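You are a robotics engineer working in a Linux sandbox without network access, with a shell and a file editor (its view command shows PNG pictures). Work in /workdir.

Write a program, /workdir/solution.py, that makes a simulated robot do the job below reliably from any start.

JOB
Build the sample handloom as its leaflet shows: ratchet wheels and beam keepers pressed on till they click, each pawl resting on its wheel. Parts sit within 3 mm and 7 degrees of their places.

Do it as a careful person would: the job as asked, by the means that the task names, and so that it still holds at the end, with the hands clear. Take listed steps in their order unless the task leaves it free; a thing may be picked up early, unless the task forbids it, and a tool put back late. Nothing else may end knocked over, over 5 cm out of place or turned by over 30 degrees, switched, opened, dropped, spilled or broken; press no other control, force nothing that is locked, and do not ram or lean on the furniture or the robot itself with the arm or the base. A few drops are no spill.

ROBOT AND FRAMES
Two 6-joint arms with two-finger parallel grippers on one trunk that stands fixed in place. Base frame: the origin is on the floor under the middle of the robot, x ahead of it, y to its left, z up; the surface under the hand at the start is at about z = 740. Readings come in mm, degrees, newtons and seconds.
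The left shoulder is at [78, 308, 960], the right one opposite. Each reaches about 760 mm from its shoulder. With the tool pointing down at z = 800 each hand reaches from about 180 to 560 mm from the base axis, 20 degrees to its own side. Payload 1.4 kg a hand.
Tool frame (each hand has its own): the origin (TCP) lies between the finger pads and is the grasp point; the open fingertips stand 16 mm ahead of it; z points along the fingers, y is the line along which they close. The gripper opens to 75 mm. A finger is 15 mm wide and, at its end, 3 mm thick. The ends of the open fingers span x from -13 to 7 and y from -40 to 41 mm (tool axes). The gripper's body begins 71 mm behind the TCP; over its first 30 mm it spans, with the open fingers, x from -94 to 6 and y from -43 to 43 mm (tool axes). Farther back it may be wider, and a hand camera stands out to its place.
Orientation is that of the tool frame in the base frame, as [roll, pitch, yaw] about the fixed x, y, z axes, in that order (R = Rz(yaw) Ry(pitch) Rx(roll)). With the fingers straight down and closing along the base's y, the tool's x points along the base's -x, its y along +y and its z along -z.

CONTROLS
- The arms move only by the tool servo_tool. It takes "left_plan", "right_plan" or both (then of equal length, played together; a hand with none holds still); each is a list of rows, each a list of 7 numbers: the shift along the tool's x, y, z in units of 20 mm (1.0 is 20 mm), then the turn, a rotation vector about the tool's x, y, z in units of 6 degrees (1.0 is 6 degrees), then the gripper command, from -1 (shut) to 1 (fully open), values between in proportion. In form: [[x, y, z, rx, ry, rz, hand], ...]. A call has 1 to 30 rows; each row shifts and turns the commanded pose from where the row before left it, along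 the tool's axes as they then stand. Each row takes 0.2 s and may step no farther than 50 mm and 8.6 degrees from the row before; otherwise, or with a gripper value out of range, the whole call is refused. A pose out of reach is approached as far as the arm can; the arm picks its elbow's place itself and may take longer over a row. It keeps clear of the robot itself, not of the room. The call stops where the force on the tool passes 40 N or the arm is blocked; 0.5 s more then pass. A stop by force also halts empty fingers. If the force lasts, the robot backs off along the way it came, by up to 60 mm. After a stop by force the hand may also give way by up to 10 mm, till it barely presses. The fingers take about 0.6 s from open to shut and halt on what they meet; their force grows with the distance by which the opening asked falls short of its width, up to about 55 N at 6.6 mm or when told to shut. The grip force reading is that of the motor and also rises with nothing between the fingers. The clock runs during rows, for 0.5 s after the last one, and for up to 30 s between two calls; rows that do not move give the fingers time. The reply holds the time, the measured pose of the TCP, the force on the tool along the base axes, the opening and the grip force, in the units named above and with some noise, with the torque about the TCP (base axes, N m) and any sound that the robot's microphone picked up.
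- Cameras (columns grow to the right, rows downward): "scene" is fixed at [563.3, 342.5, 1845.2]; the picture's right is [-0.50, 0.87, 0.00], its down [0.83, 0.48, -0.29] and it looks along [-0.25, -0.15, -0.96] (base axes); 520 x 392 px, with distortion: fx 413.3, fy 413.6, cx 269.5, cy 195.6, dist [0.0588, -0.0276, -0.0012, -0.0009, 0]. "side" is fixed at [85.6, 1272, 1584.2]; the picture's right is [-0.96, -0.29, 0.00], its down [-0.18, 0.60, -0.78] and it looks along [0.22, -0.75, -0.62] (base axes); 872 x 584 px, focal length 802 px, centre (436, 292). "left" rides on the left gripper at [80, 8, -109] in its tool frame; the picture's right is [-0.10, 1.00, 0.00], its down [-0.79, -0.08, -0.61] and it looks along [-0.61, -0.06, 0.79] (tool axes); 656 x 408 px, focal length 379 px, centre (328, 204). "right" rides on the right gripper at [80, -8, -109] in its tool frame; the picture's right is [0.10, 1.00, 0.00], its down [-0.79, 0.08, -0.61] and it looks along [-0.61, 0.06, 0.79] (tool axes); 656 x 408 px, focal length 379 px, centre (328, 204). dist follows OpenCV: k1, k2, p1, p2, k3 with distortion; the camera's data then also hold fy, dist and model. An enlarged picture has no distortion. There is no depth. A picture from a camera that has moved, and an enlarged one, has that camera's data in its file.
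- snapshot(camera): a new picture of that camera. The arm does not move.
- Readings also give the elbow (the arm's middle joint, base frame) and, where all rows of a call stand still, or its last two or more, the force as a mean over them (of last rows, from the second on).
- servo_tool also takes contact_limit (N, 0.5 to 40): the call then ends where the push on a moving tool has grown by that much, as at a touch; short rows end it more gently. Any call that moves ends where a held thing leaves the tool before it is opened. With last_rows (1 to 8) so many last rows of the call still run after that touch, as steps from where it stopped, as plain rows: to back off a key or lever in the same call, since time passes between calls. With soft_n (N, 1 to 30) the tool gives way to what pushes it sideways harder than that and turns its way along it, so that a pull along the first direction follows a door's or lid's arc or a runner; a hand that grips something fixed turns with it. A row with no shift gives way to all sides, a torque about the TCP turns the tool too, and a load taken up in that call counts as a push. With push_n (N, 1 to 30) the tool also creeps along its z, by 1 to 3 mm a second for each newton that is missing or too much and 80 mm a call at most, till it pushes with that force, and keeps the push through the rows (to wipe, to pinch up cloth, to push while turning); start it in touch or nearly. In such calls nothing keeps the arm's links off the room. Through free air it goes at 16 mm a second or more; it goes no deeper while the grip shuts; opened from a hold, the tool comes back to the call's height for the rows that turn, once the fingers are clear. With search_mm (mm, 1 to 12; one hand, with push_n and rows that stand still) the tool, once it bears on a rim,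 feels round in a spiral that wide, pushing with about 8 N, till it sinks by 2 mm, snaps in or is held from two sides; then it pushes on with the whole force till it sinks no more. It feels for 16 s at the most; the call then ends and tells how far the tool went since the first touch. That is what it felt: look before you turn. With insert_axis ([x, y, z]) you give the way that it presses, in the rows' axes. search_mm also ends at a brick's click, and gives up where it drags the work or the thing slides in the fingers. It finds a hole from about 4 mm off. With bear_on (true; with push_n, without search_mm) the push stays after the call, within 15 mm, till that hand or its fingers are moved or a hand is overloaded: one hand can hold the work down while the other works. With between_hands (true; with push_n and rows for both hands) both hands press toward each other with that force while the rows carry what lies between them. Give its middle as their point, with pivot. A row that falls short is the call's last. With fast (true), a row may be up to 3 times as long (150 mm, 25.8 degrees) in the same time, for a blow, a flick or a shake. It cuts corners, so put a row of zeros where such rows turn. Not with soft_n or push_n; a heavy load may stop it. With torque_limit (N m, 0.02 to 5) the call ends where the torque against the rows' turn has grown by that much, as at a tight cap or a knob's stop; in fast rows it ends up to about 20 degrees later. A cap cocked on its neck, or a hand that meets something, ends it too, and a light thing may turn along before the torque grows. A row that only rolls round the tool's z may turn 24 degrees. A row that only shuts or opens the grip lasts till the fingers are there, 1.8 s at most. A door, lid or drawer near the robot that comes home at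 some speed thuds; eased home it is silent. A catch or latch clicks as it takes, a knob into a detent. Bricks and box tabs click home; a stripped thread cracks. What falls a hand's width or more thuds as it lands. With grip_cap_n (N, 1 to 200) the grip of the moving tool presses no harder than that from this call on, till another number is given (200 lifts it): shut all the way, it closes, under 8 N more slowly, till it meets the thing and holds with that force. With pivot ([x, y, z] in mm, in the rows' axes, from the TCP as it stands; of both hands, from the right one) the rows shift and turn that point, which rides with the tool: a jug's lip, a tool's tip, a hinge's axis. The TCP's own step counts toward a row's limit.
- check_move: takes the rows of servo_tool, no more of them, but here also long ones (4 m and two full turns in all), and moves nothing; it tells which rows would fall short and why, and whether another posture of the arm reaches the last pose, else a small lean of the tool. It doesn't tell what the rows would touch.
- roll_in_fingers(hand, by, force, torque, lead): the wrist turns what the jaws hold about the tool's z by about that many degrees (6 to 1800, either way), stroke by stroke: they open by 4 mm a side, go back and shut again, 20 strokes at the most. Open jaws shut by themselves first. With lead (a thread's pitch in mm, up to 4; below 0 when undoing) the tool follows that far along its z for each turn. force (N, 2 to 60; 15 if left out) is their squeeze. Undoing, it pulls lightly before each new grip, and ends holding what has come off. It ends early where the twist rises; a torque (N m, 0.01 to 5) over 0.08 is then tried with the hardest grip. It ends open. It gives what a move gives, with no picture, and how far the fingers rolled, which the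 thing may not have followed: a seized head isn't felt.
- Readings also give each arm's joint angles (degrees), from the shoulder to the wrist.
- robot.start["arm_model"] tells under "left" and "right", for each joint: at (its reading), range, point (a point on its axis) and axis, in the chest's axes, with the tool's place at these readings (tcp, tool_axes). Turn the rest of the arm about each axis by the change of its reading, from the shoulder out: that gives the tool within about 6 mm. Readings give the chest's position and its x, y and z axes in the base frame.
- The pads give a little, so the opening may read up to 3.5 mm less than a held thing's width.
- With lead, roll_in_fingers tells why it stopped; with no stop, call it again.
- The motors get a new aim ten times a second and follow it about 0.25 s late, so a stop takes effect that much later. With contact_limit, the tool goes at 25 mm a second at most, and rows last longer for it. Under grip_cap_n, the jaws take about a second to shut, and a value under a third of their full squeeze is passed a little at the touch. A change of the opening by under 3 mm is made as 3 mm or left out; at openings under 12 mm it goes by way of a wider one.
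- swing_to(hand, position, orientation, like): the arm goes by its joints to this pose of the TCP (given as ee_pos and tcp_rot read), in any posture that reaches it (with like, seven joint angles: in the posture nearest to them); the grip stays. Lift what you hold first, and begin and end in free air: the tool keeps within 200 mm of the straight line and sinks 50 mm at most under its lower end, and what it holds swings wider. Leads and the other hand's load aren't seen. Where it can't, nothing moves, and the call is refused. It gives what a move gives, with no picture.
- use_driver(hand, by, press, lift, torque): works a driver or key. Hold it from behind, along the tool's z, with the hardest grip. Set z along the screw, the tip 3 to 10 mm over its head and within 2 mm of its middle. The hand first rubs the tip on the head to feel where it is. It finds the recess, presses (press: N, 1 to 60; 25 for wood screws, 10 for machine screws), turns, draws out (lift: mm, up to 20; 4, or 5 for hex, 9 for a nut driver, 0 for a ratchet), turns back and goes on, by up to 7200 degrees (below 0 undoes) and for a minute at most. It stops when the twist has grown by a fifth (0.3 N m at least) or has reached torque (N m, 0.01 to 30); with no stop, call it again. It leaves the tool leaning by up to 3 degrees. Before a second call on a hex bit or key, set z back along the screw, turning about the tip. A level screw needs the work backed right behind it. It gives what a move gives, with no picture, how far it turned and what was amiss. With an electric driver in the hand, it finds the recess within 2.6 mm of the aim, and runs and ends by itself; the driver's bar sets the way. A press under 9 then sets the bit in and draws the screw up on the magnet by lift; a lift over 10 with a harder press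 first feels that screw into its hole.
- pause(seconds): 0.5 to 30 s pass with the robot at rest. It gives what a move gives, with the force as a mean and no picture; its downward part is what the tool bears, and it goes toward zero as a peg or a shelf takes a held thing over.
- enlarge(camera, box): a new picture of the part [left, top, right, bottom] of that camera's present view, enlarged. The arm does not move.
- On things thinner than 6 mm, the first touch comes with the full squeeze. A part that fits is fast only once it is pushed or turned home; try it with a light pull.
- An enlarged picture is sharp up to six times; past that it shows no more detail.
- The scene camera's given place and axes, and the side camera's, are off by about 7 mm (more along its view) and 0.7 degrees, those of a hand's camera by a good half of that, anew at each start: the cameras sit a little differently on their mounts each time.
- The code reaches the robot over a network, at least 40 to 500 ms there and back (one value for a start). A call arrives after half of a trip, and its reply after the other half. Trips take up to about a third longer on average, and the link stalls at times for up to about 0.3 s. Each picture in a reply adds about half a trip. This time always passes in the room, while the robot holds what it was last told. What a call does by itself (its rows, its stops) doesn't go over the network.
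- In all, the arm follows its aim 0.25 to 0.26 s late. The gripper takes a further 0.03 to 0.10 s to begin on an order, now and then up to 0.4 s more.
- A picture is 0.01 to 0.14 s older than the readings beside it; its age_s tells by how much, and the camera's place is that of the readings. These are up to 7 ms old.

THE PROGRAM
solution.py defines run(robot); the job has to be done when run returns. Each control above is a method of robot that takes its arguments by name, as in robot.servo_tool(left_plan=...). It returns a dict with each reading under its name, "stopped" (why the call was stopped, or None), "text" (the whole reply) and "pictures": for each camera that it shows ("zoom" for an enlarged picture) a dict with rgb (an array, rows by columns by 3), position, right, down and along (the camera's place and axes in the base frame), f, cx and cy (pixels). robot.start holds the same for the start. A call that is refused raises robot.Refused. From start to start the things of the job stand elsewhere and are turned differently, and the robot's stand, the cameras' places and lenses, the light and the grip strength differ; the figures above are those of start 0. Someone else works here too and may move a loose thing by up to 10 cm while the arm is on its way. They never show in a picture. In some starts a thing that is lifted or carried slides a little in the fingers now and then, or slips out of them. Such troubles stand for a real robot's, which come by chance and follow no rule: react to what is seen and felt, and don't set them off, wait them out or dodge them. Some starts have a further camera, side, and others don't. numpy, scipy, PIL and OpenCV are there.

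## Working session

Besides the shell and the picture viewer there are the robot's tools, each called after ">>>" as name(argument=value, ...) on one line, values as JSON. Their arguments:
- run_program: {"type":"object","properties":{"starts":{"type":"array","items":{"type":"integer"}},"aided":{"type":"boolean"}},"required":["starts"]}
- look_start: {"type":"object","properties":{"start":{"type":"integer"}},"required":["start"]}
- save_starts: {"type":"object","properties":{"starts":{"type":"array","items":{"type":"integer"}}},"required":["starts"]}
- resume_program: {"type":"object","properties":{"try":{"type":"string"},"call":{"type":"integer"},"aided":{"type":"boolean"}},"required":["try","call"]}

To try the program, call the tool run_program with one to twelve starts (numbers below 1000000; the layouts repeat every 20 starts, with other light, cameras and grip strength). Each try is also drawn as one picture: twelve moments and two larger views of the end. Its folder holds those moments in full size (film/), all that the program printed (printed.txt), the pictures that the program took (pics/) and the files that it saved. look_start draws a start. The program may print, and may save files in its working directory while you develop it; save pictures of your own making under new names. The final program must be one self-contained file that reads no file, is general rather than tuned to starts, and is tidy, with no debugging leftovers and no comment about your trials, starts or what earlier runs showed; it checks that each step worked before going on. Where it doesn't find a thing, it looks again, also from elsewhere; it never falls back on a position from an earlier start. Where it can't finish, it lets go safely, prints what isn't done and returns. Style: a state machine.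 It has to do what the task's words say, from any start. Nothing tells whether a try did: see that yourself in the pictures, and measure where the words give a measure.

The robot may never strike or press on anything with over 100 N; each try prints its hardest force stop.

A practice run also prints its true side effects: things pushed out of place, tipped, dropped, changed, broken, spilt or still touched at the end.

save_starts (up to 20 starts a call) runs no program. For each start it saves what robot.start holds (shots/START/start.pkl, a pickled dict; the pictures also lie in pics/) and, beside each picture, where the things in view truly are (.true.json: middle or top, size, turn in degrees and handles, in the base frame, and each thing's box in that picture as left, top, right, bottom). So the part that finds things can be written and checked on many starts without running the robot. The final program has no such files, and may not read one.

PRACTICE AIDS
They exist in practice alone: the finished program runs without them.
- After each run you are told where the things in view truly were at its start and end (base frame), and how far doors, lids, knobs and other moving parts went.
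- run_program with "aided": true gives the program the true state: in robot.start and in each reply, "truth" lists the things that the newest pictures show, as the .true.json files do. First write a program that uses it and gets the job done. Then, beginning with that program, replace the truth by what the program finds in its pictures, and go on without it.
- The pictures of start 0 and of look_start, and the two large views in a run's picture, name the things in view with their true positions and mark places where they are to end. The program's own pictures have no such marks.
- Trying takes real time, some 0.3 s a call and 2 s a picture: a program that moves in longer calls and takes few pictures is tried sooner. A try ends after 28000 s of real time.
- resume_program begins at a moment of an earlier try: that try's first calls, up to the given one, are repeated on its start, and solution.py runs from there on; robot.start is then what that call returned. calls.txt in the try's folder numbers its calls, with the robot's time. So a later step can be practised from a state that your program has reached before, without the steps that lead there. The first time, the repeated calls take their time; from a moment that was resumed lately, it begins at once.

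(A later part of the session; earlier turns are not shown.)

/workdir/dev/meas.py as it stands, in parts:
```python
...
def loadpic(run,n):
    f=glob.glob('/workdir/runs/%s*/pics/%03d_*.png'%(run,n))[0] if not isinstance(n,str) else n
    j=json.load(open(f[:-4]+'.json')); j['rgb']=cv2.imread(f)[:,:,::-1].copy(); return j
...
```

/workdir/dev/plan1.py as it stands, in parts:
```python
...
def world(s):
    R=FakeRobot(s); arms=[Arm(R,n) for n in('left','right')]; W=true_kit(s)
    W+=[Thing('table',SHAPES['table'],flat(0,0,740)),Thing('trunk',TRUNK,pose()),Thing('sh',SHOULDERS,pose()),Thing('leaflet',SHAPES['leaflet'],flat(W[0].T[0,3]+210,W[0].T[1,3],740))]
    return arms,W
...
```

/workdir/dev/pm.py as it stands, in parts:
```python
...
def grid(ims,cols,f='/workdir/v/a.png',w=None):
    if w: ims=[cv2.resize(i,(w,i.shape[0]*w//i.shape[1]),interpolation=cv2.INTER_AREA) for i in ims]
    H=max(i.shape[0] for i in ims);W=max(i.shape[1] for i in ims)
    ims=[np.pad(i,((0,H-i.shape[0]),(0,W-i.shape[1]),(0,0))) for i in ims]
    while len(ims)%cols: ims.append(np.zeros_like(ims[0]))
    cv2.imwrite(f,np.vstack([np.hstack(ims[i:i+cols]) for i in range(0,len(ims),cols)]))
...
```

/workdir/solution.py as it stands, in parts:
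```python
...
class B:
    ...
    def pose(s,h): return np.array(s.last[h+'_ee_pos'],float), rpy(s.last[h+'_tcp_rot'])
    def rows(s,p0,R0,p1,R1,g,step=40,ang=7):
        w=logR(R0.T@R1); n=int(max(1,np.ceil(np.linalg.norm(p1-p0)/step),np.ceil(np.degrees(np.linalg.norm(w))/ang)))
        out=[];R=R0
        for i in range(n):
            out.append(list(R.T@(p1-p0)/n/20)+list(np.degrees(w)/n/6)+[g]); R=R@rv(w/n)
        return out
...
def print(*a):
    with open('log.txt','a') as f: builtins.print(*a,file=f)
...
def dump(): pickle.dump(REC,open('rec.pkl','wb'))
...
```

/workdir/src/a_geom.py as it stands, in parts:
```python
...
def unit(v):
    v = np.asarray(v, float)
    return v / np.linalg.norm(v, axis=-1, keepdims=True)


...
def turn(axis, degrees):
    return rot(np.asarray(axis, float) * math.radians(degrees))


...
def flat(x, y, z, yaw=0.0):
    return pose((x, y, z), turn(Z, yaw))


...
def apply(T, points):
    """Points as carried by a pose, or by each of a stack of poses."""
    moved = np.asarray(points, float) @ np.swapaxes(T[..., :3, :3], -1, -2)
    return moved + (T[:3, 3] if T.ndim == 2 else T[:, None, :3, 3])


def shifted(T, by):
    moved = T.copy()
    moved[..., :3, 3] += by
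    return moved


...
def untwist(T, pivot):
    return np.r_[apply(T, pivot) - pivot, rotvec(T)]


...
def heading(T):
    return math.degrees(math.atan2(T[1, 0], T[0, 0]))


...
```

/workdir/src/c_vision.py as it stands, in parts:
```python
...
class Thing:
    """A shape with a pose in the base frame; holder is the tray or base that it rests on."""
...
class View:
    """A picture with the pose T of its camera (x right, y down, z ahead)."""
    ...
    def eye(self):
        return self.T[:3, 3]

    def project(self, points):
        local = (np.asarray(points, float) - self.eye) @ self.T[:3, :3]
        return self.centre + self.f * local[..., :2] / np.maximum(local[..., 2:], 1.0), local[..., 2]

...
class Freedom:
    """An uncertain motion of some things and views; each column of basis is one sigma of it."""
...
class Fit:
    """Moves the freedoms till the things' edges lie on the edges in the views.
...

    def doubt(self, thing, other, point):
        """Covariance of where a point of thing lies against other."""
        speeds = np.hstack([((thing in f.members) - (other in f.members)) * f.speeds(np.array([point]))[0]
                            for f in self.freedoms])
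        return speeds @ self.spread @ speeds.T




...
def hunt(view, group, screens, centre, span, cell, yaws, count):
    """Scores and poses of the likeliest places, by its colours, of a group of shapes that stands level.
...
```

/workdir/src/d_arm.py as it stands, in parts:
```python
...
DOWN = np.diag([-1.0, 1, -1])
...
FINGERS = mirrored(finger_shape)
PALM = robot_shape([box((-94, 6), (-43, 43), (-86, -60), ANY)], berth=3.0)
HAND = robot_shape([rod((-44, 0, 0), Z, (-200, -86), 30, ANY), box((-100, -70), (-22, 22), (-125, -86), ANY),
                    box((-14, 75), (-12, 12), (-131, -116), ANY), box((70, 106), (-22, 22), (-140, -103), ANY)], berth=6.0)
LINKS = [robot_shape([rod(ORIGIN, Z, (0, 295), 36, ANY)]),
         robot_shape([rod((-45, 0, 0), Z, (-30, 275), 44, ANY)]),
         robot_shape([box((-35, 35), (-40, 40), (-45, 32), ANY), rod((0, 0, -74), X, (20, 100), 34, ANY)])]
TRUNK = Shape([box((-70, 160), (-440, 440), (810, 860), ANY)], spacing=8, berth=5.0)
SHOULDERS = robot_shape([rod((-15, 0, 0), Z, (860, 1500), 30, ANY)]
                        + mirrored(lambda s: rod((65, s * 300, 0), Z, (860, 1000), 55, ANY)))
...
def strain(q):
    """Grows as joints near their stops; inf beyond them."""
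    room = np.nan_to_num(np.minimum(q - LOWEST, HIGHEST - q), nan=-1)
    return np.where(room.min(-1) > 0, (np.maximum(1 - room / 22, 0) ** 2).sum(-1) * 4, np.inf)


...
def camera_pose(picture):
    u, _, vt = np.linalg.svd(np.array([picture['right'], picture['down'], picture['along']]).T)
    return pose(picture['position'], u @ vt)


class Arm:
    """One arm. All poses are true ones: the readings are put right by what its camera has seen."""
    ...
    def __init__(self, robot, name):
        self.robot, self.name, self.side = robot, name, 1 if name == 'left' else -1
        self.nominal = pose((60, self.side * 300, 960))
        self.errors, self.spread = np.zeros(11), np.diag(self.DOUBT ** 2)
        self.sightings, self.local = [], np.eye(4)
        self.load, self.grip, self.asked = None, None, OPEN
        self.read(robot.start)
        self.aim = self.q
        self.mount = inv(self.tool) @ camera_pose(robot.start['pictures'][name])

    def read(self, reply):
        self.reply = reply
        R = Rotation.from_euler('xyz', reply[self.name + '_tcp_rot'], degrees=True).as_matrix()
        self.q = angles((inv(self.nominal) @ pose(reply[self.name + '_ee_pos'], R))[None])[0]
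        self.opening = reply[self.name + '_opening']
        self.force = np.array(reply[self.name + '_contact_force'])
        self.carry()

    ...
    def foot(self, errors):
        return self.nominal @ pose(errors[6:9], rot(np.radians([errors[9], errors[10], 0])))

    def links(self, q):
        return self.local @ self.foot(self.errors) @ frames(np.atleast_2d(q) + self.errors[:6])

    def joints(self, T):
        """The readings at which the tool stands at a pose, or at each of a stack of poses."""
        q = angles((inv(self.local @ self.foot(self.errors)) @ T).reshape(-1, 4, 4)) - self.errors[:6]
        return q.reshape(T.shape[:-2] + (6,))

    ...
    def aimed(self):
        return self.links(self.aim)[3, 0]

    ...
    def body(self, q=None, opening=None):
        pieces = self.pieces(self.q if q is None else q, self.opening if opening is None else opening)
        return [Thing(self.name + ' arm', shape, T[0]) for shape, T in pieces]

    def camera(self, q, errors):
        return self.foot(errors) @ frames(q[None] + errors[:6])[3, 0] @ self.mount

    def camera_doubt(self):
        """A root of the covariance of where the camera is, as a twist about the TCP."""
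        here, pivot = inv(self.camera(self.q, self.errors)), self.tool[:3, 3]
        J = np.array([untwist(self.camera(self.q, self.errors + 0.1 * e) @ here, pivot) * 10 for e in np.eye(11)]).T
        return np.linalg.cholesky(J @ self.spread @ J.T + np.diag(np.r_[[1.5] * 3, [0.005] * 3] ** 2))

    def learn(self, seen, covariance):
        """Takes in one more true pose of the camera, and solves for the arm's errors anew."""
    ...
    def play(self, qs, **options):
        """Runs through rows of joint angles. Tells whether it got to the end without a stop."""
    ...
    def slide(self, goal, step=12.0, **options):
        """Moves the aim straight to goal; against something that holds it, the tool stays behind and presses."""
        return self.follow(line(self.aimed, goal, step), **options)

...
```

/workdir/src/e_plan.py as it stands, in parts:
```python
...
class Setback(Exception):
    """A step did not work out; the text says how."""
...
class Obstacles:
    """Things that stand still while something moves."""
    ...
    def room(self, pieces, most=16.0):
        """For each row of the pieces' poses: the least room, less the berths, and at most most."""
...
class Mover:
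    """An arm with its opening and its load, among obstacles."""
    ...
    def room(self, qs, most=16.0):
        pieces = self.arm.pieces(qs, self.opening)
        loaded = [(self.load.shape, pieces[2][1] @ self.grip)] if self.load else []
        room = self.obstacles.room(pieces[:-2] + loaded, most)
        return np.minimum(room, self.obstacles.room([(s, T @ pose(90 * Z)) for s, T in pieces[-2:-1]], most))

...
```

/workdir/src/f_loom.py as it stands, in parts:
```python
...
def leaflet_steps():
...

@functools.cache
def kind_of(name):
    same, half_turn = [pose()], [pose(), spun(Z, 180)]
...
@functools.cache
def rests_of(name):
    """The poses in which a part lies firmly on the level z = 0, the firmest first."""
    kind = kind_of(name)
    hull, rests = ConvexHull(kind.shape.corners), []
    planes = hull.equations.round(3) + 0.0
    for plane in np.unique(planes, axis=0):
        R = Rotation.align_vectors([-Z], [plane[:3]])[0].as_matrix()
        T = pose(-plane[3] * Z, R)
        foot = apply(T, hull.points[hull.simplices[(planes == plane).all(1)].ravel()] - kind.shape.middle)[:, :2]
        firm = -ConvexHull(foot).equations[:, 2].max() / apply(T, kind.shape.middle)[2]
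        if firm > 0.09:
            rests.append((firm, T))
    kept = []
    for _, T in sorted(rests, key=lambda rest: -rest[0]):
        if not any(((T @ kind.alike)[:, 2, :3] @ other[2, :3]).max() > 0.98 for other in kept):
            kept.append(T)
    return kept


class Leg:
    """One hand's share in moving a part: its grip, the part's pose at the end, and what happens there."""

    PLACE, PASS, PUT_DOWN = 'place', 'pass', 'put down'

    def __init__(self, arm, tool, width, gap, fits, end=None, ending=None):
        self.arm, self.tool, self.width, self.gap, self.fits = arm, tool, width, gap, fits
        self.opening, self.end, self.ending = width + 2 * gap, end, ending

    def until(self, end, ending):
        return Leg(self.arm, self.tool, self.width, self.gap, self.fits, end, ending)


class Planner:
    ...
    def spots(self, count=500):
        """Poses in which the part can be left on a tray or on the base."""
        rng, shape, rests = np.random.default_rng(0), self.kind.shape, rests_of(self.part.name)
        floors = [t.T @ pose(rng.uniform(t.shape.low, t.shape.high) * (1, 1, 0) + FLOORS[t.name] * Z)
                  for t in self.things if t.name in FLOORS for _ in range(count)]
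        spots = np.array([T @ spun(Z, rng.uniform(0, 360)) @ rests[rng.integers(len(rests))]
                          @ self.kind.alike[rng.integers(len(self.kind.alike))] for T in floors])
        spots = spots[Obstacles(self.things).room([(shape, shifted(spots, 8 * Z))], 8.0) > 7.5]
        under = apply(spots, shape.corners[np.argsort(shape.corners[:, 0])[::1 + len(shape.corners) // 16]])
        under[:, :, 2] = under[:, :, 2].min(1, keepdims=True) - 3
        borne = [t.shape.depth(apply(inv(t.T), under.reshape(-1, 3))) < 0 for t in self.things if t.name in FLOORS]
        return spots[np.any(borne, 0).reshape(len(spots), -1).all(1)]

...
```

```bash
cd /workdir && python3 - <<'E'
p='src/f_loom.py'; s=open(p).read()
a=s.index("@functools.cache\ndef rests_of"); b=s.index("class Leg:")
s=s[:a]+'''def rests_of(name):
    """The poses in which a part can lie on the level z = 0; in the first it is safe to put it down."""
    ups = {'post': (Z, X, -X, Y, -Y), 'keeper': (Z, -Z, (0, 1, 0.09), (0.88, 0, 0.47)), 'rail': (Z, Y), 'heddle': (Z, Y),
           'plain side': (Z, Y, -Y), 'pinned side': (Z, -Y, (0, 0.97, 0.23)), 'pawl': (Z, (-0.08, 1, 0))}.get(name, [Z])
    turned = [Rotation.align_vectors([Z], [unit(up)])[0].as_matrix() for up in ups]
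    return [pose(-(SHAPES[name].corners @ R[2]).min() * Z, R) for R in turned]


'''+s[b:]
s=s.replace("rng, shape, rests = np.random.default_rng(0), self.kind.shape, rests_of(self.part.name)","rng, shape, rest = np.random.default_rng(0), self.kind.shape, rests_of(self.part.name)[0]")
s=s.replace('''@ rests[rng.integers(len(rests))]
                          @ self.kind.alike[rng.integers(len(self.kind.alike))] for T in floors])''','''@ rest @ self.kind.alike[rng.integers(len(self.kind.alike))]
                          for T in floors])''')
open(p,'w').write(s)
E
cat > src/g_world.py <<'E'
# ---------------------------------------------------------------- what is where

class World:
    """The arms and the things as far as they are known, and the ways of looking at them."""

    def __init__(self, robot):
        self.robot = robot
        self.arms = [Arm(robot, name) for name in ('left', 'right')]
        self.trunk = Thing('trunk', TRUNK, pose())
        self.things = [Thing('table', SHAPES['table'], flat(0, 0, TABLE)), self.trunk, Thing('shoulders', SHOULDERS, pose())]
        self.overhead = camera_pose(robot.start['pictures']['scene'])
        self.built = []

    def named(self, name):
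        return [t for t in self.things if t.name == name]

    @property
    def base(self):
        return self.named('base')[0]

    @property
    def holders(self):
        return [t for t in self.things if t.name in FLOORS]

    def riders(self, holder):
        return [holder] + [t for t in self.things if t.holder is holder]

    def other(self, arm):
        return next(a for a in self.arms if a is not arm)

    def bodies(self):
        return [t for arm in self.arms for t in arm.body()]

    def mover(self, arm, opening=None):
        things = self.things + self.other(arm).body()
        return Mover(arm, things, max(arm.opening, arm.asked) if opening is None else opening, arm.load, arm.grip)

    def travel(self, arm, q):
        if not arm.play(self.mover(arm).rows(arm.aim, q)):
            raise Setback('the arm was stopped on its way')

    def reach(self, arm, tool):
        """Takes the tool from anywhere to a pose in free air."""
        arm.local = np.eye(4)
        q = arm.joints(tool)
        if not np.isfinite(strain(q)):
            raise Setback('out of reach')
        self.travel(arm, q)

    def park(self, arm):
        arm.local = np.eye(4)
        if np.abs(arm.aim - arm.parked).max() > 1:
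            self.travel(arm, arm.parked)

    def zoomed(self, camera, T, point=None, size=None):
        """A view from a camera at T: all of it, or the part that is size mm high round a point."""
        whole = View(self.robot.start['pictures'][camera], T)
        middle, extent = whole.size / 2, whole.size
        if point is not None:
            middle, depth = whole.project(point)
            extent = whole.size * np.clip(size * whole.f / depth / whole.size[1], 1 / 6, 1)
        corner = np.clip(middle - extent / 2, 0, whole.size - extent)
        reply = self.robot.enlarge(camera=camera, box=np.r_[corner, corner + extent].round().astype(int).tolist())
        return View(reply['pictures']['zoom'], T)

    def sliding(self, holder, shift, degrees):
        return Freedom(self.riders(holder), apply(holder.T, holder.shape.middle), (shift, shift, 0), (0, 0, degrees))

    def find_big(self, view, name, yaws):
        """Looks all over the table for a tray, the base or the leaflet, and takes it in with what it holds."""
        group = [(SHAPES[name], pose())] + [(SHAPES[kind], T) for kind, T in PACKING.get(name, [])]
        known, level, options = self.things + self.bodies(), TABLE - SHAPES[name].low[2], []
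        for _, T in hunt(view, group, known, (520, 250, level), (350, 750), 8, yaws, 5):
            T = hunt(view, group, known, T[:3, 3], (60, 60), 4, heading(T) + np.arange(-8, 9, 2), 1)[0][1]
            holder = Thing(name, SHAPES[name], T)
            things = [holder] + [Thing(kind, SHAPES[kind], T @ local, holder) for kind, local in PACKING.get(name, [])]
            fit = Fit([view], things, known + things,
                      [Freedom(things, T[:3, 3], (8, 8, 0), (0, 0, 2)), Freedom(things, T[:3, 3], (0, 0, 6), (0.6, 0.6, 0))], 24)
            lying = flat(*holder.T[:2, 3], level, heading(holder.T)) @ inv(holder.T)
            for thing in things:
                thing.T = lying @ thing.T
            free = Obstacles(self.things[3:] or self.things[1:]).room([(holder.shape, holder.T[None])])[0] > -25
            options.append((fit.score if free else -np.inf, fit.support[holder], things))
        score, support, things = max(options, key=lambda option: option[0])
        if support < 0.4 or not np.isfinite(score):
            raise Setback(f'the {name} is not to be seen')
        self.things += things

    def survey(self):
        """Finds the big things in the picture from above, and that camera's true pose with them."""
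        del self.things[3:]
        whole = self.zoomed('scene', self.overhead)
        for name, yaws in (('fittings tray', range(0, 360, 8)), ('base', range(0, 180, 8)),
                           ('frame tray', range(0, 360, 8)), ('leaflet', range(-48, 49, 8))):
            self.find_big(whole, name, yaws)
        views = [whole] + [self.zoomed('scene', self.overhead, apply(t.T, t.shape.middle), 380) for t in self.holders]
        big, middle = self.holders + self.named('leaflet'), self.base.T[:3, 3]
        freedoms = [Freedom(views + self.things[3:], middle, (12, 12, 0), (0, 0, 0.7)),
                    Freedom(views, middle, (0, 0, 10), (0.7, 0.7, 0))]
        Fit(views, big + [self.trunk], self.things + self.bodies(), freedoms + [self.sliding(t, 4, 1) for t in big], 64)
        self.overhead = whole.T

    def vantage(self, arm, point, bearing, slope, distance):
        """The tool pose from which the hand's camera sees a point past the fingers; bearing is from the arm's foot."""
        x, y = point[:2] - arm.nominal[:2, 3]
        R = turn(Z, math.degrees(math.atan2(y, x)) + bearing) @ turn(Y, slope - 69) @ DOWN
        return pose(point - R @ (distance * turn(Y, -21) @ Z + arm.mount[:3, 3]), R)

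    def calibrate(self, arm):
        """Finds where the camera sits on the hand by the fingers, and the arm's errors by the things."""
        tray = self.named('frame tray' if arm.side > 0 else 'fittings tray')[0]
        near, far = apply(tray.T, tray.shape.middle), self.base.T[:3, 3]
        shots = [(0.5, 0, 55), (0.0, 0, 75), (0.2, 75, 65), (0.2, -75, 65), (1.0, 0, 50), (0.4, 45, 45), (0.4, -45, 45),
                 (0.0, 0, 40)]
        fingers, nominal, pictures = arm.body()[:3], arm.mount, []
        for thing in fingers:
            thing.T = inv(arm.tool) @ thing.T
        for share, bearing, slope in shots:
            qs = arm.joints(np.array([self.vantage(arm, near + share * (far - near), bearing, slope, d) for d in (400, 450, 500)]))
            qs = qs[np.isfinite(strain(qs))]
            lower = arm.joints(shifted(arm.links(qs)[3], (20, 0, -45)))
            qs = qs[self.mover(arm).room(np.where(np.isfinite(lower), lower, qs)) > 15] if len(qs) else qs
            if len(qs):
                self.travel(arm, qs[0])
                pictures.append(self.robot.snapshot(camera=arm.name)['pictures'][arm.name])
                views = [View(p, nominal) for p in pictures]
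                Fit(views, fingers[:2], fingers, [Freedom(views, nominal[:3, 3], (1.9, 1.9, 4), 0.25, nominal[:3, :3])], 16)
                arm.mount = views[0].T
                view = View(pictures[-1], arm.tool @ arm.mount)
                riding = self.riding(arm, view)
                seen = self.holders + [t for t in self.things if t.name.endswith(('side', 'beam'))]
                fit = Fit([view], seen, self.things + riding.members[1:] + self.other(arm).body(), [riding], 100, 150)
                if fit.share(seen) > 0.5:
                    arm.learn(view.T, riding.basis @ fit.spread @ riding.basis.T)
        if len(arm.sightings) < 3:
            raise Setback(f'the {arm.name} camera does not show the things')

    @staticmethod
    def riding(arm, view):
        """The freedom of a hand's camera, with all that rides with it."""
        freedom = Freedom([view] + arm.body()[:3] + ([arm.load] if arm.load else []), arm.tool[:3, 3], 1, 1)
        freedom.basis = arm.camera_doubt()
        return freedom

    def look(self, arm, parts=(), freedoms=(), starts=12):
        """Fits the trays, the loom, the hand's load and some more parts to a picture from the hand."""
        view = View(self.robot.snapshot(camera=arm.name)['pictures'][arm.name], arm.tool @ arm.mount)
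        riding, tool = self.riding(arm, view), arm.tool
        freedoms = [riding, *freedoms] + [self.sliding(t, 1.5, 0.4) for t in self.holders]
        parts = list(dict.fromkeys([*parts, *self.holders, *self.built]))
        if arm.load:
            freedoms.append(Freedom([arm.load], tool[:3, 3], (1.5, 0.4, 1.5), (0.8, 3, 0.8), tool[:3, :3]))
            parts.append(arm.load)
        fit = Fit([view], parts, self.things + riding.members[1:4] + self.other(arm).body(), freedoms, starts, 160)
        arm.local = view.T @ inv(arm.camera(arm.q, arm.errors))
        if arm.load:
            arm.grip = inv(arm.tool) @ arm.load.T
        return fit
E
python3 - <<'E'
p='/workdir/src/c_vision.py'; s=open(p).read()
s=s.replace('''    def doubt(self, thing, other, point):''','''    def share(self, things):
        """The support of some things together."""
        return sum(self.support[t] * self.count[t] for t in things) / max(sum(self.count[t] for t in things), 1)

    def doubt(self, thing, other, point):''')
open(p,'w').write(s)
p='/workdir/src/d_arm.py'; s=open(p).read()
s=s.replace('''        self.nominal = pose((60, self.side * 300, 960))
''','''        self.nominal, self.parked = pose((60, self.side * 300, 960)), np.array([self.side * 95.0, -15, 105, 60, 0, 0])
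''')
open(p,'w').write(s)
E
cat > src/h_build.py <<'E'
# ---------------------------------------------------------------- the job

class Builder:
    """The state machine: each state does one thing, checks it, and returns the next state."""

    def __init__(self, robot):
        self.world = World(robot)
        self.steps = leaflet_steps()

    def run(self, state):
        while state:
            state = state()

    def rise(self):
        for arm in self.world.arms:
            arm.slide(shifted(arm.aimed, (0, 0, max(1090 - arm.aimed[2, 3], 5))), step=40)
            self.world.park(arm)
        return self.survey

    def survey(self):
        self.world.survey()
        return self.calibrate

    def calibrate(self):
        for arm in self.world.arms:
            self.world.calibrate(arm)
            self.world.park(arm)
        return None


def run(robot):
    builder = Builder(robot)
    builder.run(builder.rise)
E
cat > dev/debug.py <<'E'

# ================================================================ DEV ONLY
import pickle, io, os, time, builtins, traceback, base64, zlib
np.set_printoptions(precision=1, suppress=True, linewidth=200)
_SH = dict(SHAPES); _SH.update(F0=FINGERS[0], F1=FINGERS[1], PALM=PALM, HAND=HAND, L0=LINKS[0], L1=LINKS[1], L2=LINKS[2], TRUNK=TRUNK, SHO=SHOULDERS)
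_ID = {id(v): k for k, v in _SH.items()}
class D: n = 0; robot = None; t0 = time.time(); k = 0; builder = None; clock = 0; live = False; pic = 0
def log(*a):
    if not D.live: return builtins.print(*a)
    with open('log.txt', 'a') as f: builtins.print(D.n, *a, file=f)
class _P(pickle.Pickler):
    def persistent_id(s, o):
        if id(o) in _ID: return 'S' + _ID[id(o)]
        if isinstance(o, Spy): return 'robot'
        if isinstance(o, type) and globals().get(o.__name__) is o: return 'C' + o.__name__
class _U(pickle.Unpickler):
    def persistent_load(s, k): return D.robot if k == 'robot' else _SH[k[1:]] if k[0] == 'S' else globals()[k[1:]]
def dumps(o):
    b = io.BytesIO(); _P(b, 2).dump(o); return zlib.compress(b.getvalue())
def loads(b): return _U(io.BytesIO(zlib.decompress(b))).load()
def _slim(r): return {k: v for k, v in r.items() if k not in ('pictures', 'arm_model', 'truth')}
class Spy:
    def __init__(s, r): s.r = r; s.start = r.start; s.Refused = r.Refused; s.truth = r.start.get('truth')
    def __getattr__(s, name):
        f = getattr(s.r, name)
        def call(**kw):
            D.n += 1
            r = f(**kw)
            if r.get('truth'): s.truth = r['truth']
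            if r.get('pictures'): D.pic = D.n
            D.clock = r.get('clock', D.clock)
            t = r.get('text', '')
            if r.get('stopped'): log('   STOPPED', r['stopped'])
            if 'sound' in t or 'click' in t or 'thud' in t: log('   HEARD', [l for l in t.split('\n') if 'sound' in l or 'click' in l or 'thud' in l], r.get('sound'))
            with open('calls.pk', 'ab') as o: pickle.dump((D.n, name, kw, _slim(r)), o)
            return r
        return call
_read = Arm.read
def _read2(s, r): _read(s, _slim(r))
Arm.read = _read2
def overlay(fit, view, gamma=.7):
    im = np.ascontiguousarray((255 * (view.rgb[:, :, ::-1] / 255) ** gamma).astype(np.uint8))
    for m in fit.marks:
        if m.view is view:
            for p, t in zip(m.pixels, m.trust): cv2.circle(im, tuple(int(round(c * 16)) for c in p), 14, (0, 255, 0) if t > .55 else (0, 0, 255), -1, cv2.LINE_AA, 4)
    return im
_fit = Fit.__init__
def _fit2(s, views, things, scene, freedoms, *a, **k):
    before = {t: t.T for t in list(things) + list(views)}; t0 = time.time()
    _fit(s, views, things, scene, freedoms, *a, **k)
    def mv(t):
        p = apply(before[t], t.shape.middle) if isinstance(t, Thing) else before[t][:3, 3]
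        d = untwist(t.T @ inv(before[t]), p); return '%s %.1f' % (d[:3], np.degrees(np.linalg.norm(d[3:])))
    D.k += 1
    log('   fit', D.k, 'sc %.0f' % s.score, 'cam', mv(views[0]), '|', ' | '.join('%s %.2f/%d %s' % (t.name, s.support[t], s.count[t], mv(t) if i < 2 or any(f.members == [t] for f in freedoms) else '') for i, t in enumerate([t for t in things if s.count[t] or any(f.members == [t] for f in freedoms)])), '%.1fs' % (time.time() - t0))
    if D.live:
        for i, v in enumerate(views[-1:]): cv2.imwrite('f%04d_%d.jpg' % (D.k, D.pic), overlay(s, v), [1, 80])
    D.fit = s
Fit.__init__ = _fit2
_look = World.look
def _look2(s, *a, **k):
    if D.live: open('look%04d.pk' % (D.n + 1), 'wb').write(dumps((s, a, k)))
    return _look(s, *a, **k)
World.look = _look2
def _wrap(name):
    f = getattr(Builder, name)
    def state(s, *a, **k):
        if D.live:
            open('state%04d_%s.pk' % (D.n, name), 'wb').write(dumps((s, name, D.n, D.k)))
            log('==', name, getattr(getattr(s, 'place', None), 'kind', ''), 'clock %.0f real %.0f' % (D.clock, time.time() - D.t0))
            if STOP and STOP(s, name): raise KeyboardInterrupt
        try: return f(s, *a, **k)
        except Setback as e: log('   SETBACK', e); raise
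    state.__name__ = name
    setattr(Builder, name, state)
import re as _re, inspect as _in
for _n in STATES: _wrap(_n)
def run(robot):
    D.robot = Spy(robot); D.live = True; D.t0 = time.time()
    try:
        if RESUME:
            b, name, D.n, D.k = loads(base64.b64decode(RESUME))
            D.robot.start = dict(robot.start, pictures={c: dict(p, rgb=np.zeros(p['rgb'], np.uint8)) for c, p in CAMS.items()})
        else:
            b, name = Builder(D.robot), 'rise'
        D.builder = b
        if EXPERIMENT: EXPERIMENT(b, name)
        else: b.run(getattr(b, name))
    except KeyboardInterrupt: log('stopped on purpose')
    except Exception: log(traceback.format_exc()); builtins.print(traceback.format_exc()[-600:])
    log('END clock %.0f real %.0f' % (D.clock, time.time() - D.t0))
E
cat > dev/mk.py <<'E'
# mk.py [final] [resume=RUN:CALL] [stop=expr] [exp=file]
import sys,glob,re,base64,json,os,cv2
a=dict((x.split('=',1)+[1])[:2] for x in sys.argv[1:])
src='\n\n'.join(open(f).read().strip('\n')+'\n' for f in sorted(glob.glob('/workdir/src/*.py')))
if 'final' not in a:
    b=src[src.index('class Builder'):]
    states=sorted(set(re.findall(r'self\.(\w+)\b(?!\(|\.|\[)',' '.join(re.findall(r'return .*',b))))&set(re.findall(r'def (\w+)\(self\)',b))|{'rise'})
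    head='\nSTATES=%r\nSTOP=%s\nEXPERIMENT=None\nRESUME=None\n'%(states,'lambda s,name:'+a['stop'] if 'stop' in a else None)
    if 'resume' in a:
        run,call=a['resume'].split(':'); d=glob.glob('/workdir/runs/%s*'%run)[0]
        f=sorted(glob.glob(d+'/state%04d_*.pk'%int(call.split('_')[0])),key=os.path.getmtime); f=[x for x in f if '_' not in call or x.endswith(call.split('_',1)[1]+'.pk')][0]
        start=d.split('start')[-1]; cams={}
        for c in('scene','left','right'):
            g=[x for x in sorted(glob.glob('/workdir/runs/*_start%s/pics/000_%s.json'%(start,c)))][0]
            j=json.load(open(g)); j['rgb']=cv2.imread(g[:-4]+'png').shape; cams[c]=j
        head+='RESUME=%r\nCAMS=%r\n'%(base64.b64encode(open(f,'rb').read()),cams); print('resume',os.path.basename(d),os.path.basename(f))
    src+=head+open('/workdir/dev/debug.py').read()
    if 'exp' in a: src+='\n'+open(a['exp']).read()
compile(src,'s','exec'); open(a.get('out','/workdir/solution.py'),'w').write(src); print(len(src.split('\n')),'lines')
E
python3 dev/mk.py
```

```text
1472 lines
```

>>> run_program(starts=[0,8,11])

```text
start 0: the program ran to its end; ended at 65 s after 30 calls; force stops 0; side effects: none; picture: runs/009_start0/film.png
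truly, at the start (base frame, mm): loom base middle [345.0, 172.0, 751.0], turned -89.0 degrees; pinned loom side middle [328.0, 560.0, 801.0], turned 3.0 degrees; cross rail middle [330.0, 512.0, 771.0], turned 3.0 degrees; cloth beam middle [358.0, -59.0, 772.0], turned -93.0 degrees; pawl middle [380.0, -223.0, 751.0], turned -3.0 degrees; heddle post middle [215.0, 397.0, 804.0], turned -87.0 degrees; plain loom side middle [325.0, 614.0, 801.0], turned 3.0 degrees; cross rail middle [333.0, 470.0, 771.0], turned 3.0 degrees; warp beam middle [355.0, -123.0, 772.0], turned -93.0 degrees; pawl middle [458.0, -227.0, 751.0], turned -3.0 degrees; heddle post middle [459.0, 411.0, 804.0], turned -87.0 degrees; heddle middle [335.0, 428.0, 794.0], turned 3.0 degrees; sample shuttle middle [352.0, -171.0, 755.0], turned -93.0 degrees; beam keeper middle [201.0, -278.0, 760.0], turned 171.0 degrees; beam keeper middle [312.0, -267.0, 764.0], turned -3.0 degrees; beam keeper middle [356.0, -289.0, 765.0], turned -3.0 degrees
truly, at the end (base frame, mm): loom base middle [345.0, 172.0, 751.0], turned -89.0 degrees; pinned loom side middle [328.0, 560.0, 801.0], turned 3.0 degrees; cross rail middle [330.0, 512.0, 771.0], turned 3.0 degrees; cloth beam middle [358.0, -59.0, 772.0], turned -93.0 degrees; pawl middle [380.0, -223.0, 751.0], turned -3.0 degrees; heddle post middle [215.0, 397.0, 804.0], turned -87.0 degrees; plain loom side middle [325.0, 614.0, 801.0], turned 3.0 degrees; cross rail middle [333.0, 470.0, 771.0], turned 3.0 degrees; warp beam middle [355.0, -123.0, 772.0], turned -93.0 degrees; pawl middle [458.0, -227.0, 751.0], turned -3.0 degrees; heddle post middle [459.0, 411.0, 804.0], turned -87.0 degrees; heddle middle [335.0, 428.0, 794.0], turned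 3.0 degrees; sample shuttle middle [352.0, -171.0, 755.0], turned -93.0 degrees; beam keeper middle [201.0, -278.0, 760.0], turned 171.0 degrees; beam keeper middle [312.0, -267.0, 764.0], turned -3.0 degrees; beam keeper middle [356.0, -289.0, 765.0], turned -3.0 degrees

start 8: the program ran to its end; ended at 9 s after 5 calls; force stops 0; side effects: none; picture: runs/009_start8/film.png
truly, at the start (base frame, mm): loom base middle [413.0, 201.0, 751.0], turned -174.0 degrees; pinned loom side middle [352.0, 565.0, 801.0], turned 1.0 degrees; cross rail middle [353.0, 517.0, 771.0], turned 1.0 degrees; cloth beam middle [370.0, -25.0, 772.0], turned -92.0 degrees; pawl middle [395.0, -188.0, 751.0], turned -2.0 degrees; heddle post middle [233.0, 406.0, 804.0], turned -89.0 degrees; plain loom side middle [350.0, 619.0, 801.0], turned 1.0 degrees; cross rail middle [354.0, 475.0, 771.0], turned 1.0 degrees; warp beam middle [368.0, -89.0, 772.0], turned -92.0 degrees; pawl middle [473.0, -190.0, 751.0], turned -2.0 degrees; heddle post middle [477.0, 412.0, 804.0], turned -89.0 degrees; heddle middle [355.0, 433.0, 794.0], turned 1.0 degrees; sample shuttle middle [366.0, -137.0, 755.0], turned -92.0 degrees; beam keeper middle [258.0, -231.0, 764.0], turned -2.0 degrees; beam keeper middle [328.0, -234.0, 764.0], turned -2.0 degrees; beam keeper middle [560.0, -247.0, 747.0], turned -93.0 degrees
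truly, at the end (base frame, mm): loom base middle [413.0, 201.0, 751.0], turned -174.0 degrees; pinned loom side middle [352.0, 565.0, 801.0], turned 1.0 degrees; cross rail middle [353.0, 517.0, 771.0], turned 1.0 degrees; cloth beam middle [370.0, -25.0, 772.0], turned -92.0 degrees; pawl middle [395.0, -188.0, 751.0], turned -2.0 degrees; heddle post middle [233.0, 406.0, 804.0], turned -89.0 degrees; plain loom side middle [350.0, 619.0, 801.0], turned 1.0 degrees; cross rail middle [354.0, 475.0, 771.0], turned 1.0 degrees; warp beam middle [368.0, -89.0, 772.0], turned -92.0 degrees; pawl middle [473.0, -190.0, 751.0], turned -2.0 degrees; heddle post middle [477.0, 412.0, 804.0], turned -89.0 degrees; heddle middle [355.0, 433.0, 794.0], turned 1.0 degrees; sample shuttle middle [366.0, -137.0, 755.0], turned -92.0 degrees; beam keeper middle [258.0, -231.0, 764.0], turned -2.0 degrees; beam keeper middle [328.0, -234.0, 764.0], turned -2.0 degrees; beam keeper middle [560.0, -247.0, 747.0], turned -93.0 degrees
ne 1468, in run
    else: b.run(getattr(b, name))
          ~~~~~^^^^^^^^^^^^^^^^^^
  File "solution.py", line 1354, in run
    state = state()
  File "solution.py", line 1452, in state
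    try: return f(s, *a, **k)
                ~^^^^^^^^^^^^
  File "solution.py", line 1363, in survey
    self.world.survey()
    ~~~~~~~~~~~~~~~~~^^
  File "solution.py", line 1277, in survey
    self.find_big(whole, name, yaws)
    ~~~~~~~~~~~~~^^^^^^^^^^^^^^^^^^^
  File "solution.py", line 1268, in find_big
    raise Setback(f'the {name} is not to be seen')
<run_path>.Setback: the leaflet is not to be seen

start 11: the program ran to its end; ended at 10 s after 5 calls; force stops 0; side effects: none; picture: runs/009_start11/film.png
truly, at the start (base frame, mm): loom base middle [536.0, 208.0, 751.0], turned -88.0 degrees; pinned loom side middle [462.0, 611.0, 801.0], turned 10.0 degrees; cross rail middle [470.0, 564.0, 771.0], turned 10.0 degrees; cloth beam middle [483.0, -12.0, 772.0], turned -90.0 degrees; pawl middle [513.0, -174.0, 751.0], turned 0.0 degrees; heddle post middle [368.0, 437.0, 804.0], turned -80.0 degrees; plain loom side middle [453.0, 665.0, 801.0], turned 10.0 degrees; cross rail middle [477.0, 523.0, 771.0], turned 10.0 degrees; warp beam middle [482.0, -76.0, 772.0], turned -90.0 degrees; pawl middle [591.0, -174.0, 751.0], turned 0.0 degrees; heddle post middle [609.0, 478.0, 804.0], turned -80.0 degrees; heddle middle [484.0, 481.0, 794.0], turned 10.0 degrees; sample shuttle middle [482.0, -124.0, 755.0], turned -90.0 degrees; beam keeper middle [377.0, -222.0, 764.0], turned 0.0 degrees; beam keeper middle [447.0, -222.0, 764.0], turned 0.0 degrees; beam keeper middle [629.0, -237.0, 760.0], turned 93.0 degrees
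truly, at the end (base frame, mm): loom base middle [536.0, 208.0, 751.0], turned -88.0 degrees; pinned loom side middle [462.0, 611.0, 801.0], turned 10.0 degrees; cross rail middle [470.0, 564.0, 771.0], turned 10.0 degrees; cloth beam middle [483.0, -12.0, 772.0], turned -90.0 degrees; pawl middle [513.0, -174.0, 751.0], turned 0.0 degrees; heddle post middle [368.0, 437.0, 804.0], turned -80.0 degrees; plain loom side middle [453.0, 665.0, 801.0], turned 10.0 degrees; cross rail middle [477.0, 523.0, 771.0], turned 10.0 degrees; warp beam middle [482.0, -76.0, 772.0], turned -90.0 degrees; pawl middle [591.0, -174.0, 751.0], turned 0.0 degrees; heddle post middle [609.0, 478.0, 804.0], turned -80.0 degrees; heddle middle [484.0, 481.0, 794.0], turned 10.0 degrees; sample shuttle middle [482.0, -124.0, 755.0], turned -90.0 degrees; beam keeper middle [377.0, -222.0, 764.0], turned 0.0 degrees; beam keeper middle [447.0, -222.0, 764.0], turned 0.0 degrees; beam keeper middle [629.0, -237.0, 760.0], turned 93.0 degrees
ne 1468, in run
    else: b.run(getattr(b, name))
          ~~~~~^^^^^^^^^^^^^^^^^^
  File "solution.py", line 1354, in run
    state = state()
  File "solution.py", line 1452, in state
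    try: return f(s, *a, **k)
                ~^^^^^^^^^^^^
  File "solution.py", line 1363, in survey
    self.world.survey()
    ~~~~~~~~~~~~~~~~~^^
  File "solution.py", line 1277, in survey
    self.find_big(whole, name, yaws)
    ~~~~~~~~~~~~~^^^^^^^^^^^^^^^^^^^
  File "solution.py", line 1268, in find_big
    raise Setback(f'the {name} is not to be seen')
<run_path>.Setback: the leaflet is not to be seen
```

```bash
cd /workdir && cut -c1-230 runs/009_start0/log.txt | grep -v "fit [0-9]* sc [0-9]* cam \[0. 0. 0.\]" ; grep leaflet runs/009_start{0,8,11}/log.txt | cut -c1-150; python3 - <<'E'
import glob,cv2,numpy as np
exec(open('/workdir/dev/env.py').read())
grid([cv2.imread(f) for s in (8,11) for f in sorted(glob.glob('runs/009_start%d/f*.jpg'%s))[-5:]][:10:1],5,w=400)
E
```

```text
0 == rise  clock 0 real 0
4 == survey  clock 9 real 6
8    fit 21 sc 863 cam [12.6 -1.6 20.8] 0.6 | fittings tray 0.84/775 [21.1 -1.  -0. ] 0.1 | base 0.85/941 [21.5 -2.4  0. ] 0.1 | frame tray 0.85/780  | leaflet 0.68/156 [24.4 -2.7  0. ] 0.4 | trunk 0.57/313  1.5s
8 == calibrate  clock 9 real 25
10    fit 22 sc 38 cam [-3.1  1.3 -0.9] 0.1 | left arm 0.95/55 [ 0. -0. -0.] 0.0 | left arm 0.96/56 [ 0.  0. -0.] 0.0 0.0s
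10    fit 23 sc 205 cam [12.6 11.9 -2.4] 4.0 | fittings tray 0.89/149 [ 0.  0. -0.] 0.0 | base 0.98/151 [0. 0. 0.] 0.0 | frame tray 0.87/146  | cloth beam 0.31/52  | plain side 0.90/72  | pinned side 0.84/153  0.5s
12    fit 24 sc 74 cam [-3.2  1.2 -1. ] 0.1 | left arm 0.95/110 [ 0. -0. -0.] 0.0 | left arm 0.96/112 [ 0.  0. -0.] 0.0 0.0s
12    fit 25 sc 94 cam [-1.1  2.2  3. ] 0.7 | frame tray 0.94/147 [-0.  0.  0.] 0.0 | plain side 0.79/42 [0. 0. 0.] 0.0 | pinned side 0.79/152  0.2s
14    fit 26 sc 112 cam [-3.2  1.2 -1. ] 0.1 | left arm 0.95/165 [ 0. -0. -0.] 0.0 | left arm 0.94/168 [ 0.  0. -0.] 0.0 0.1s
14    fit 27 sc 150 cam [1.  0.1 1.1] 0.3 | fittings tray 1.00/1 [ 0.  0. -0.] 0.0 | base 0.91/149 [0. 0. 0.] 0.0 | frame tray 0.77/145  | plain side 0.85/111  | pinned side 0.77/150  0.3s
16    fit 28 sc 151 cam [-3.3  1.2 -1.1] 0.1 | left arm 0.95/220 [ 0. -0. -0.] 0.0 | left arm 0.95/224 [ 0.  0. -0.] 0.0 0.1s
16    fit 29 sc 156 cam [-0.2 -2.7 -0.9] 0.6 | fittings tray 0.69/155 [ 0.  0. -0.] 0.0 | base 0.88/154 [0. 0. 0.] 0.0 | frame tray 0.86/147  | cloth beam 0.48/88  | warp beam 0.50/127  0.4s
18    fit 30 sc 188 cam [-3.3  1.2 -1.1] 0.1 | left arm 0.95/275 [ 0. -0. -0.] 0.0 | left arm 0.94/280 [ 0.  0. -0.] 0.0 0.1s
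18    fit 31 sc 152 cam [-0.4  1.   0.1] 0.2 | base 0.93/143 [0. 0. 0.] 0.0 | frame tray 0.85/150 [-0.  0.  0.] 0.0 | plain side 0.84/81  | pinned side 0.88/148  0.3s
20    fit 32 sc 227 cam [-3.3  1.1 -1.2] 0.1 | left arm 0.95/330 [ 0. -0. -0.] 0.0 | left arm 0.94/336 [ 0.  0. -0.] 0.0 0.1s
20    fit 33 sc 158 cam [-1.3 -0.6  0. ] 0.2 | fittings tray 0.70/104 [ 0.  0. -0.] 0.0 | base 0.80/153 [0. 0. 0.] 0.0 | frame tray 0.63/150  | cloth beam 0.82/72  | warp beam 0.55/69  | plain side 1.00/2  | pinned side 0.75/155  
23    fit 34 sc 39 cam [ 4.1 -1.  -1.8] 0.3 | right arm 0.96/56 [0. 0. 0.] 0.0 | right arm 0.96/56 [0. 0. 0.] 0.0 0.0s
23    fit 35 sc 215 cam [15.2 14.8 -0.2] 5.5 | fittings tray 0.87/150 [ 0.  0. -0.] 0.0 | base 0.74/147 [0. 0. 0.] 0.0 | frame tray 0.89/109  | cloth beam 0.69/149  | warp beam 0.90/135  | plain side 0.92/49  | pinned side 0.95/56
25    fit 36 sc 77 cam [ 4.3 -1.1 -1.9] 0.3 | right arm 0.96/112 [0. 0. 0.] 0.0 | right arm 0.95/112 [0. 0. 0.] 0.0 0.1s
25    fit 37 sc 99 cam [ 0.6 -4.3 -2.8] 0.4 | fittings tray 1.00/19 [ 0.  0. -0.] 0.0 | base 0.95/146 [0. 0. 0.] 0.0 | frame tray 0.94/139  | plain side 1.00/7  | pinned side 1.00/21  0.3s
27    fit 38 sc 113 cam [ 4.3 -1.1 -2. ] 0.3 | right arm 0.96/168 [0. 0. 0.] 0.0 | right arm 0.96/168 [0. 0. 0.] 0.0 0.1s
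27    fit 39 sc 200 cam [-1.   1.9 -1.7] 0.5 | fittings tray 0.77/151 [ 0.  0. -0.] 0.0 | base 0.89/145 [0. 0. 0.] 0.0 | frame tray 0.88/146  | cloth beam 0.75/158  | warp beam 0.87/150  | pinned side 1.00/5  0.4s
29    fit 40 sc 154 cam [ 4.2 -1.  -1.9] 0.4 | right arm 0.96/224 [0. 0. 0.] 0.0 | right arm 0.96/224 [0. 0. 0.] 0.0 0.1s
29    fit 41 sc 166 cam [-0.7  1.8 -2.6] 0.3 | fittings tray 0.56/150 [ 0.  0. -0.] 0.0 | base 0.73/153 [0. 0. 0.] 0.0 | frame tray 0.91/57  | cloth beam 0.88/148  | warp beam 0.86/149  0.4s
30 END clock 65 real 62
runs/009_start0/log.txt:5    fit 16 sc 28 cam [0. 0. 0.] 0.0 | leaflet 0.71/112 [ 6.3 -5.4  1.7] 3.0 0.1s
runs/009_start0/log.txt:5    fit 17 sc 9 cam [0. 0. 0.] 0.0 | leaflet 0.23/125 [-2.3  1.4 -1.5] 1.3 0.0s
runs/009_start0/log.txt:5    fit 18 sc 11 cam [0. 0. 0.] 0.0 | leaflet 0.32/122 [-6.1 -0.9 -0.3] 1.3 0.1s
runs/009_start0/log.txt:5    fit 19 sc 15 cam [0. 0. 0.] 0.0 | leaflet 0.44/109 [ -3.7 -10.2  -0.8] 3.1 0.0s
runs/009_start0/log.txt:5    fit 20 sc 29 cam [0. 0. 0.] 0.0 | leaflet 0.66/128 [ 1.7 -6.1  0.9] 3.0 0.0s
runs/009_start0/log.txt:8    fit 21 sc 863 cam [12.6 -1.6 20.8] 0.6 | fittings tray 0.84/775 [21.1 -1.  -0. ] 0.1 | base 0.85/941 [21.5 -2.4  0. ] 0.1
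runs/009_start8/log.txt:5    fit 16 sc 4 cam [ 0. -0.  0.] 0.0 | leaflet 0.20/70 [ 5.1 -7.8 -3.3] 1.7 0.1s
runs/009_start8/log.txt:5    fit 17 sc 9 cam [ 0. -0.  0.] 0.0 | leaflet 0.23/110 [-4.6  7.5 -2.4] 0.8 0.0s
runs/009_start8/log.txt:5    fit 18 sc 8 cam [ 0. -0.  0.] 0.0 | leaflet 0.22/93 [4.7 7.7 2.2] 0.1 0.0s
runs/009_start8/log.txt:5    fit 19 sc 7 cam [ 0. -0.  0.] 0.0 | leaflet 0.19/86 [2.6 2.4 0.2] 0.8 0.0s
runs/009_start8/log.txt:5    fit 20 sc 7 cam [ 0. -0.  0.] 0.0 | leaflet 0.21/85 [ 6.9 -1.2  2.5] 1.3 0.0s
runs/009_start8/log.txt:5    SETBACK the leaflet is not to be seen
runs/009_start8/log.txt:<run_path>.Setback: the leaflet is not to be seen
runs/009_start11/log.txt:5    fit 16 sc 6 cam [0. 0. 0.] 0.0 | leaflet 0.40/86 [-10.9  -6.4  -7. ] 5.6 0.0s
runs/009_start11/log.txt:5    fit 17 sc 10 cam [0. 0. 0.] 0.0 | leaflet 0.30/108 [-8.1  3.8 -0.5] 0.3 0.0s
runs/009_start11/log.txt:5    fit 18 sc 8 cam [0. 0. 0.] 0.0 | leaflet 0.46/106 [-25.3   2.8   1.3] 6.1 0.0s
runs/009_start11/log.txt:5    fit 19 sc 9 cam [0. 0. 0.] 0.0 | leaflet 0.35/94 [12.6  0.7  1.6] 1.4 0.0s
runs/009_start11/log.txt:5    fit 20 sc 4 cam [0. 0. 0.] 0.0 | leaflet 0.10/109 [-1.9  1.3 -0.1] 0.3 0.0s
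runs/009_start11/log.txt:5    SETBACK the leaflet is not to be seen
runs/009_start11/log.txt:<run_path>.Setback: the leaflet is not to be seen
```

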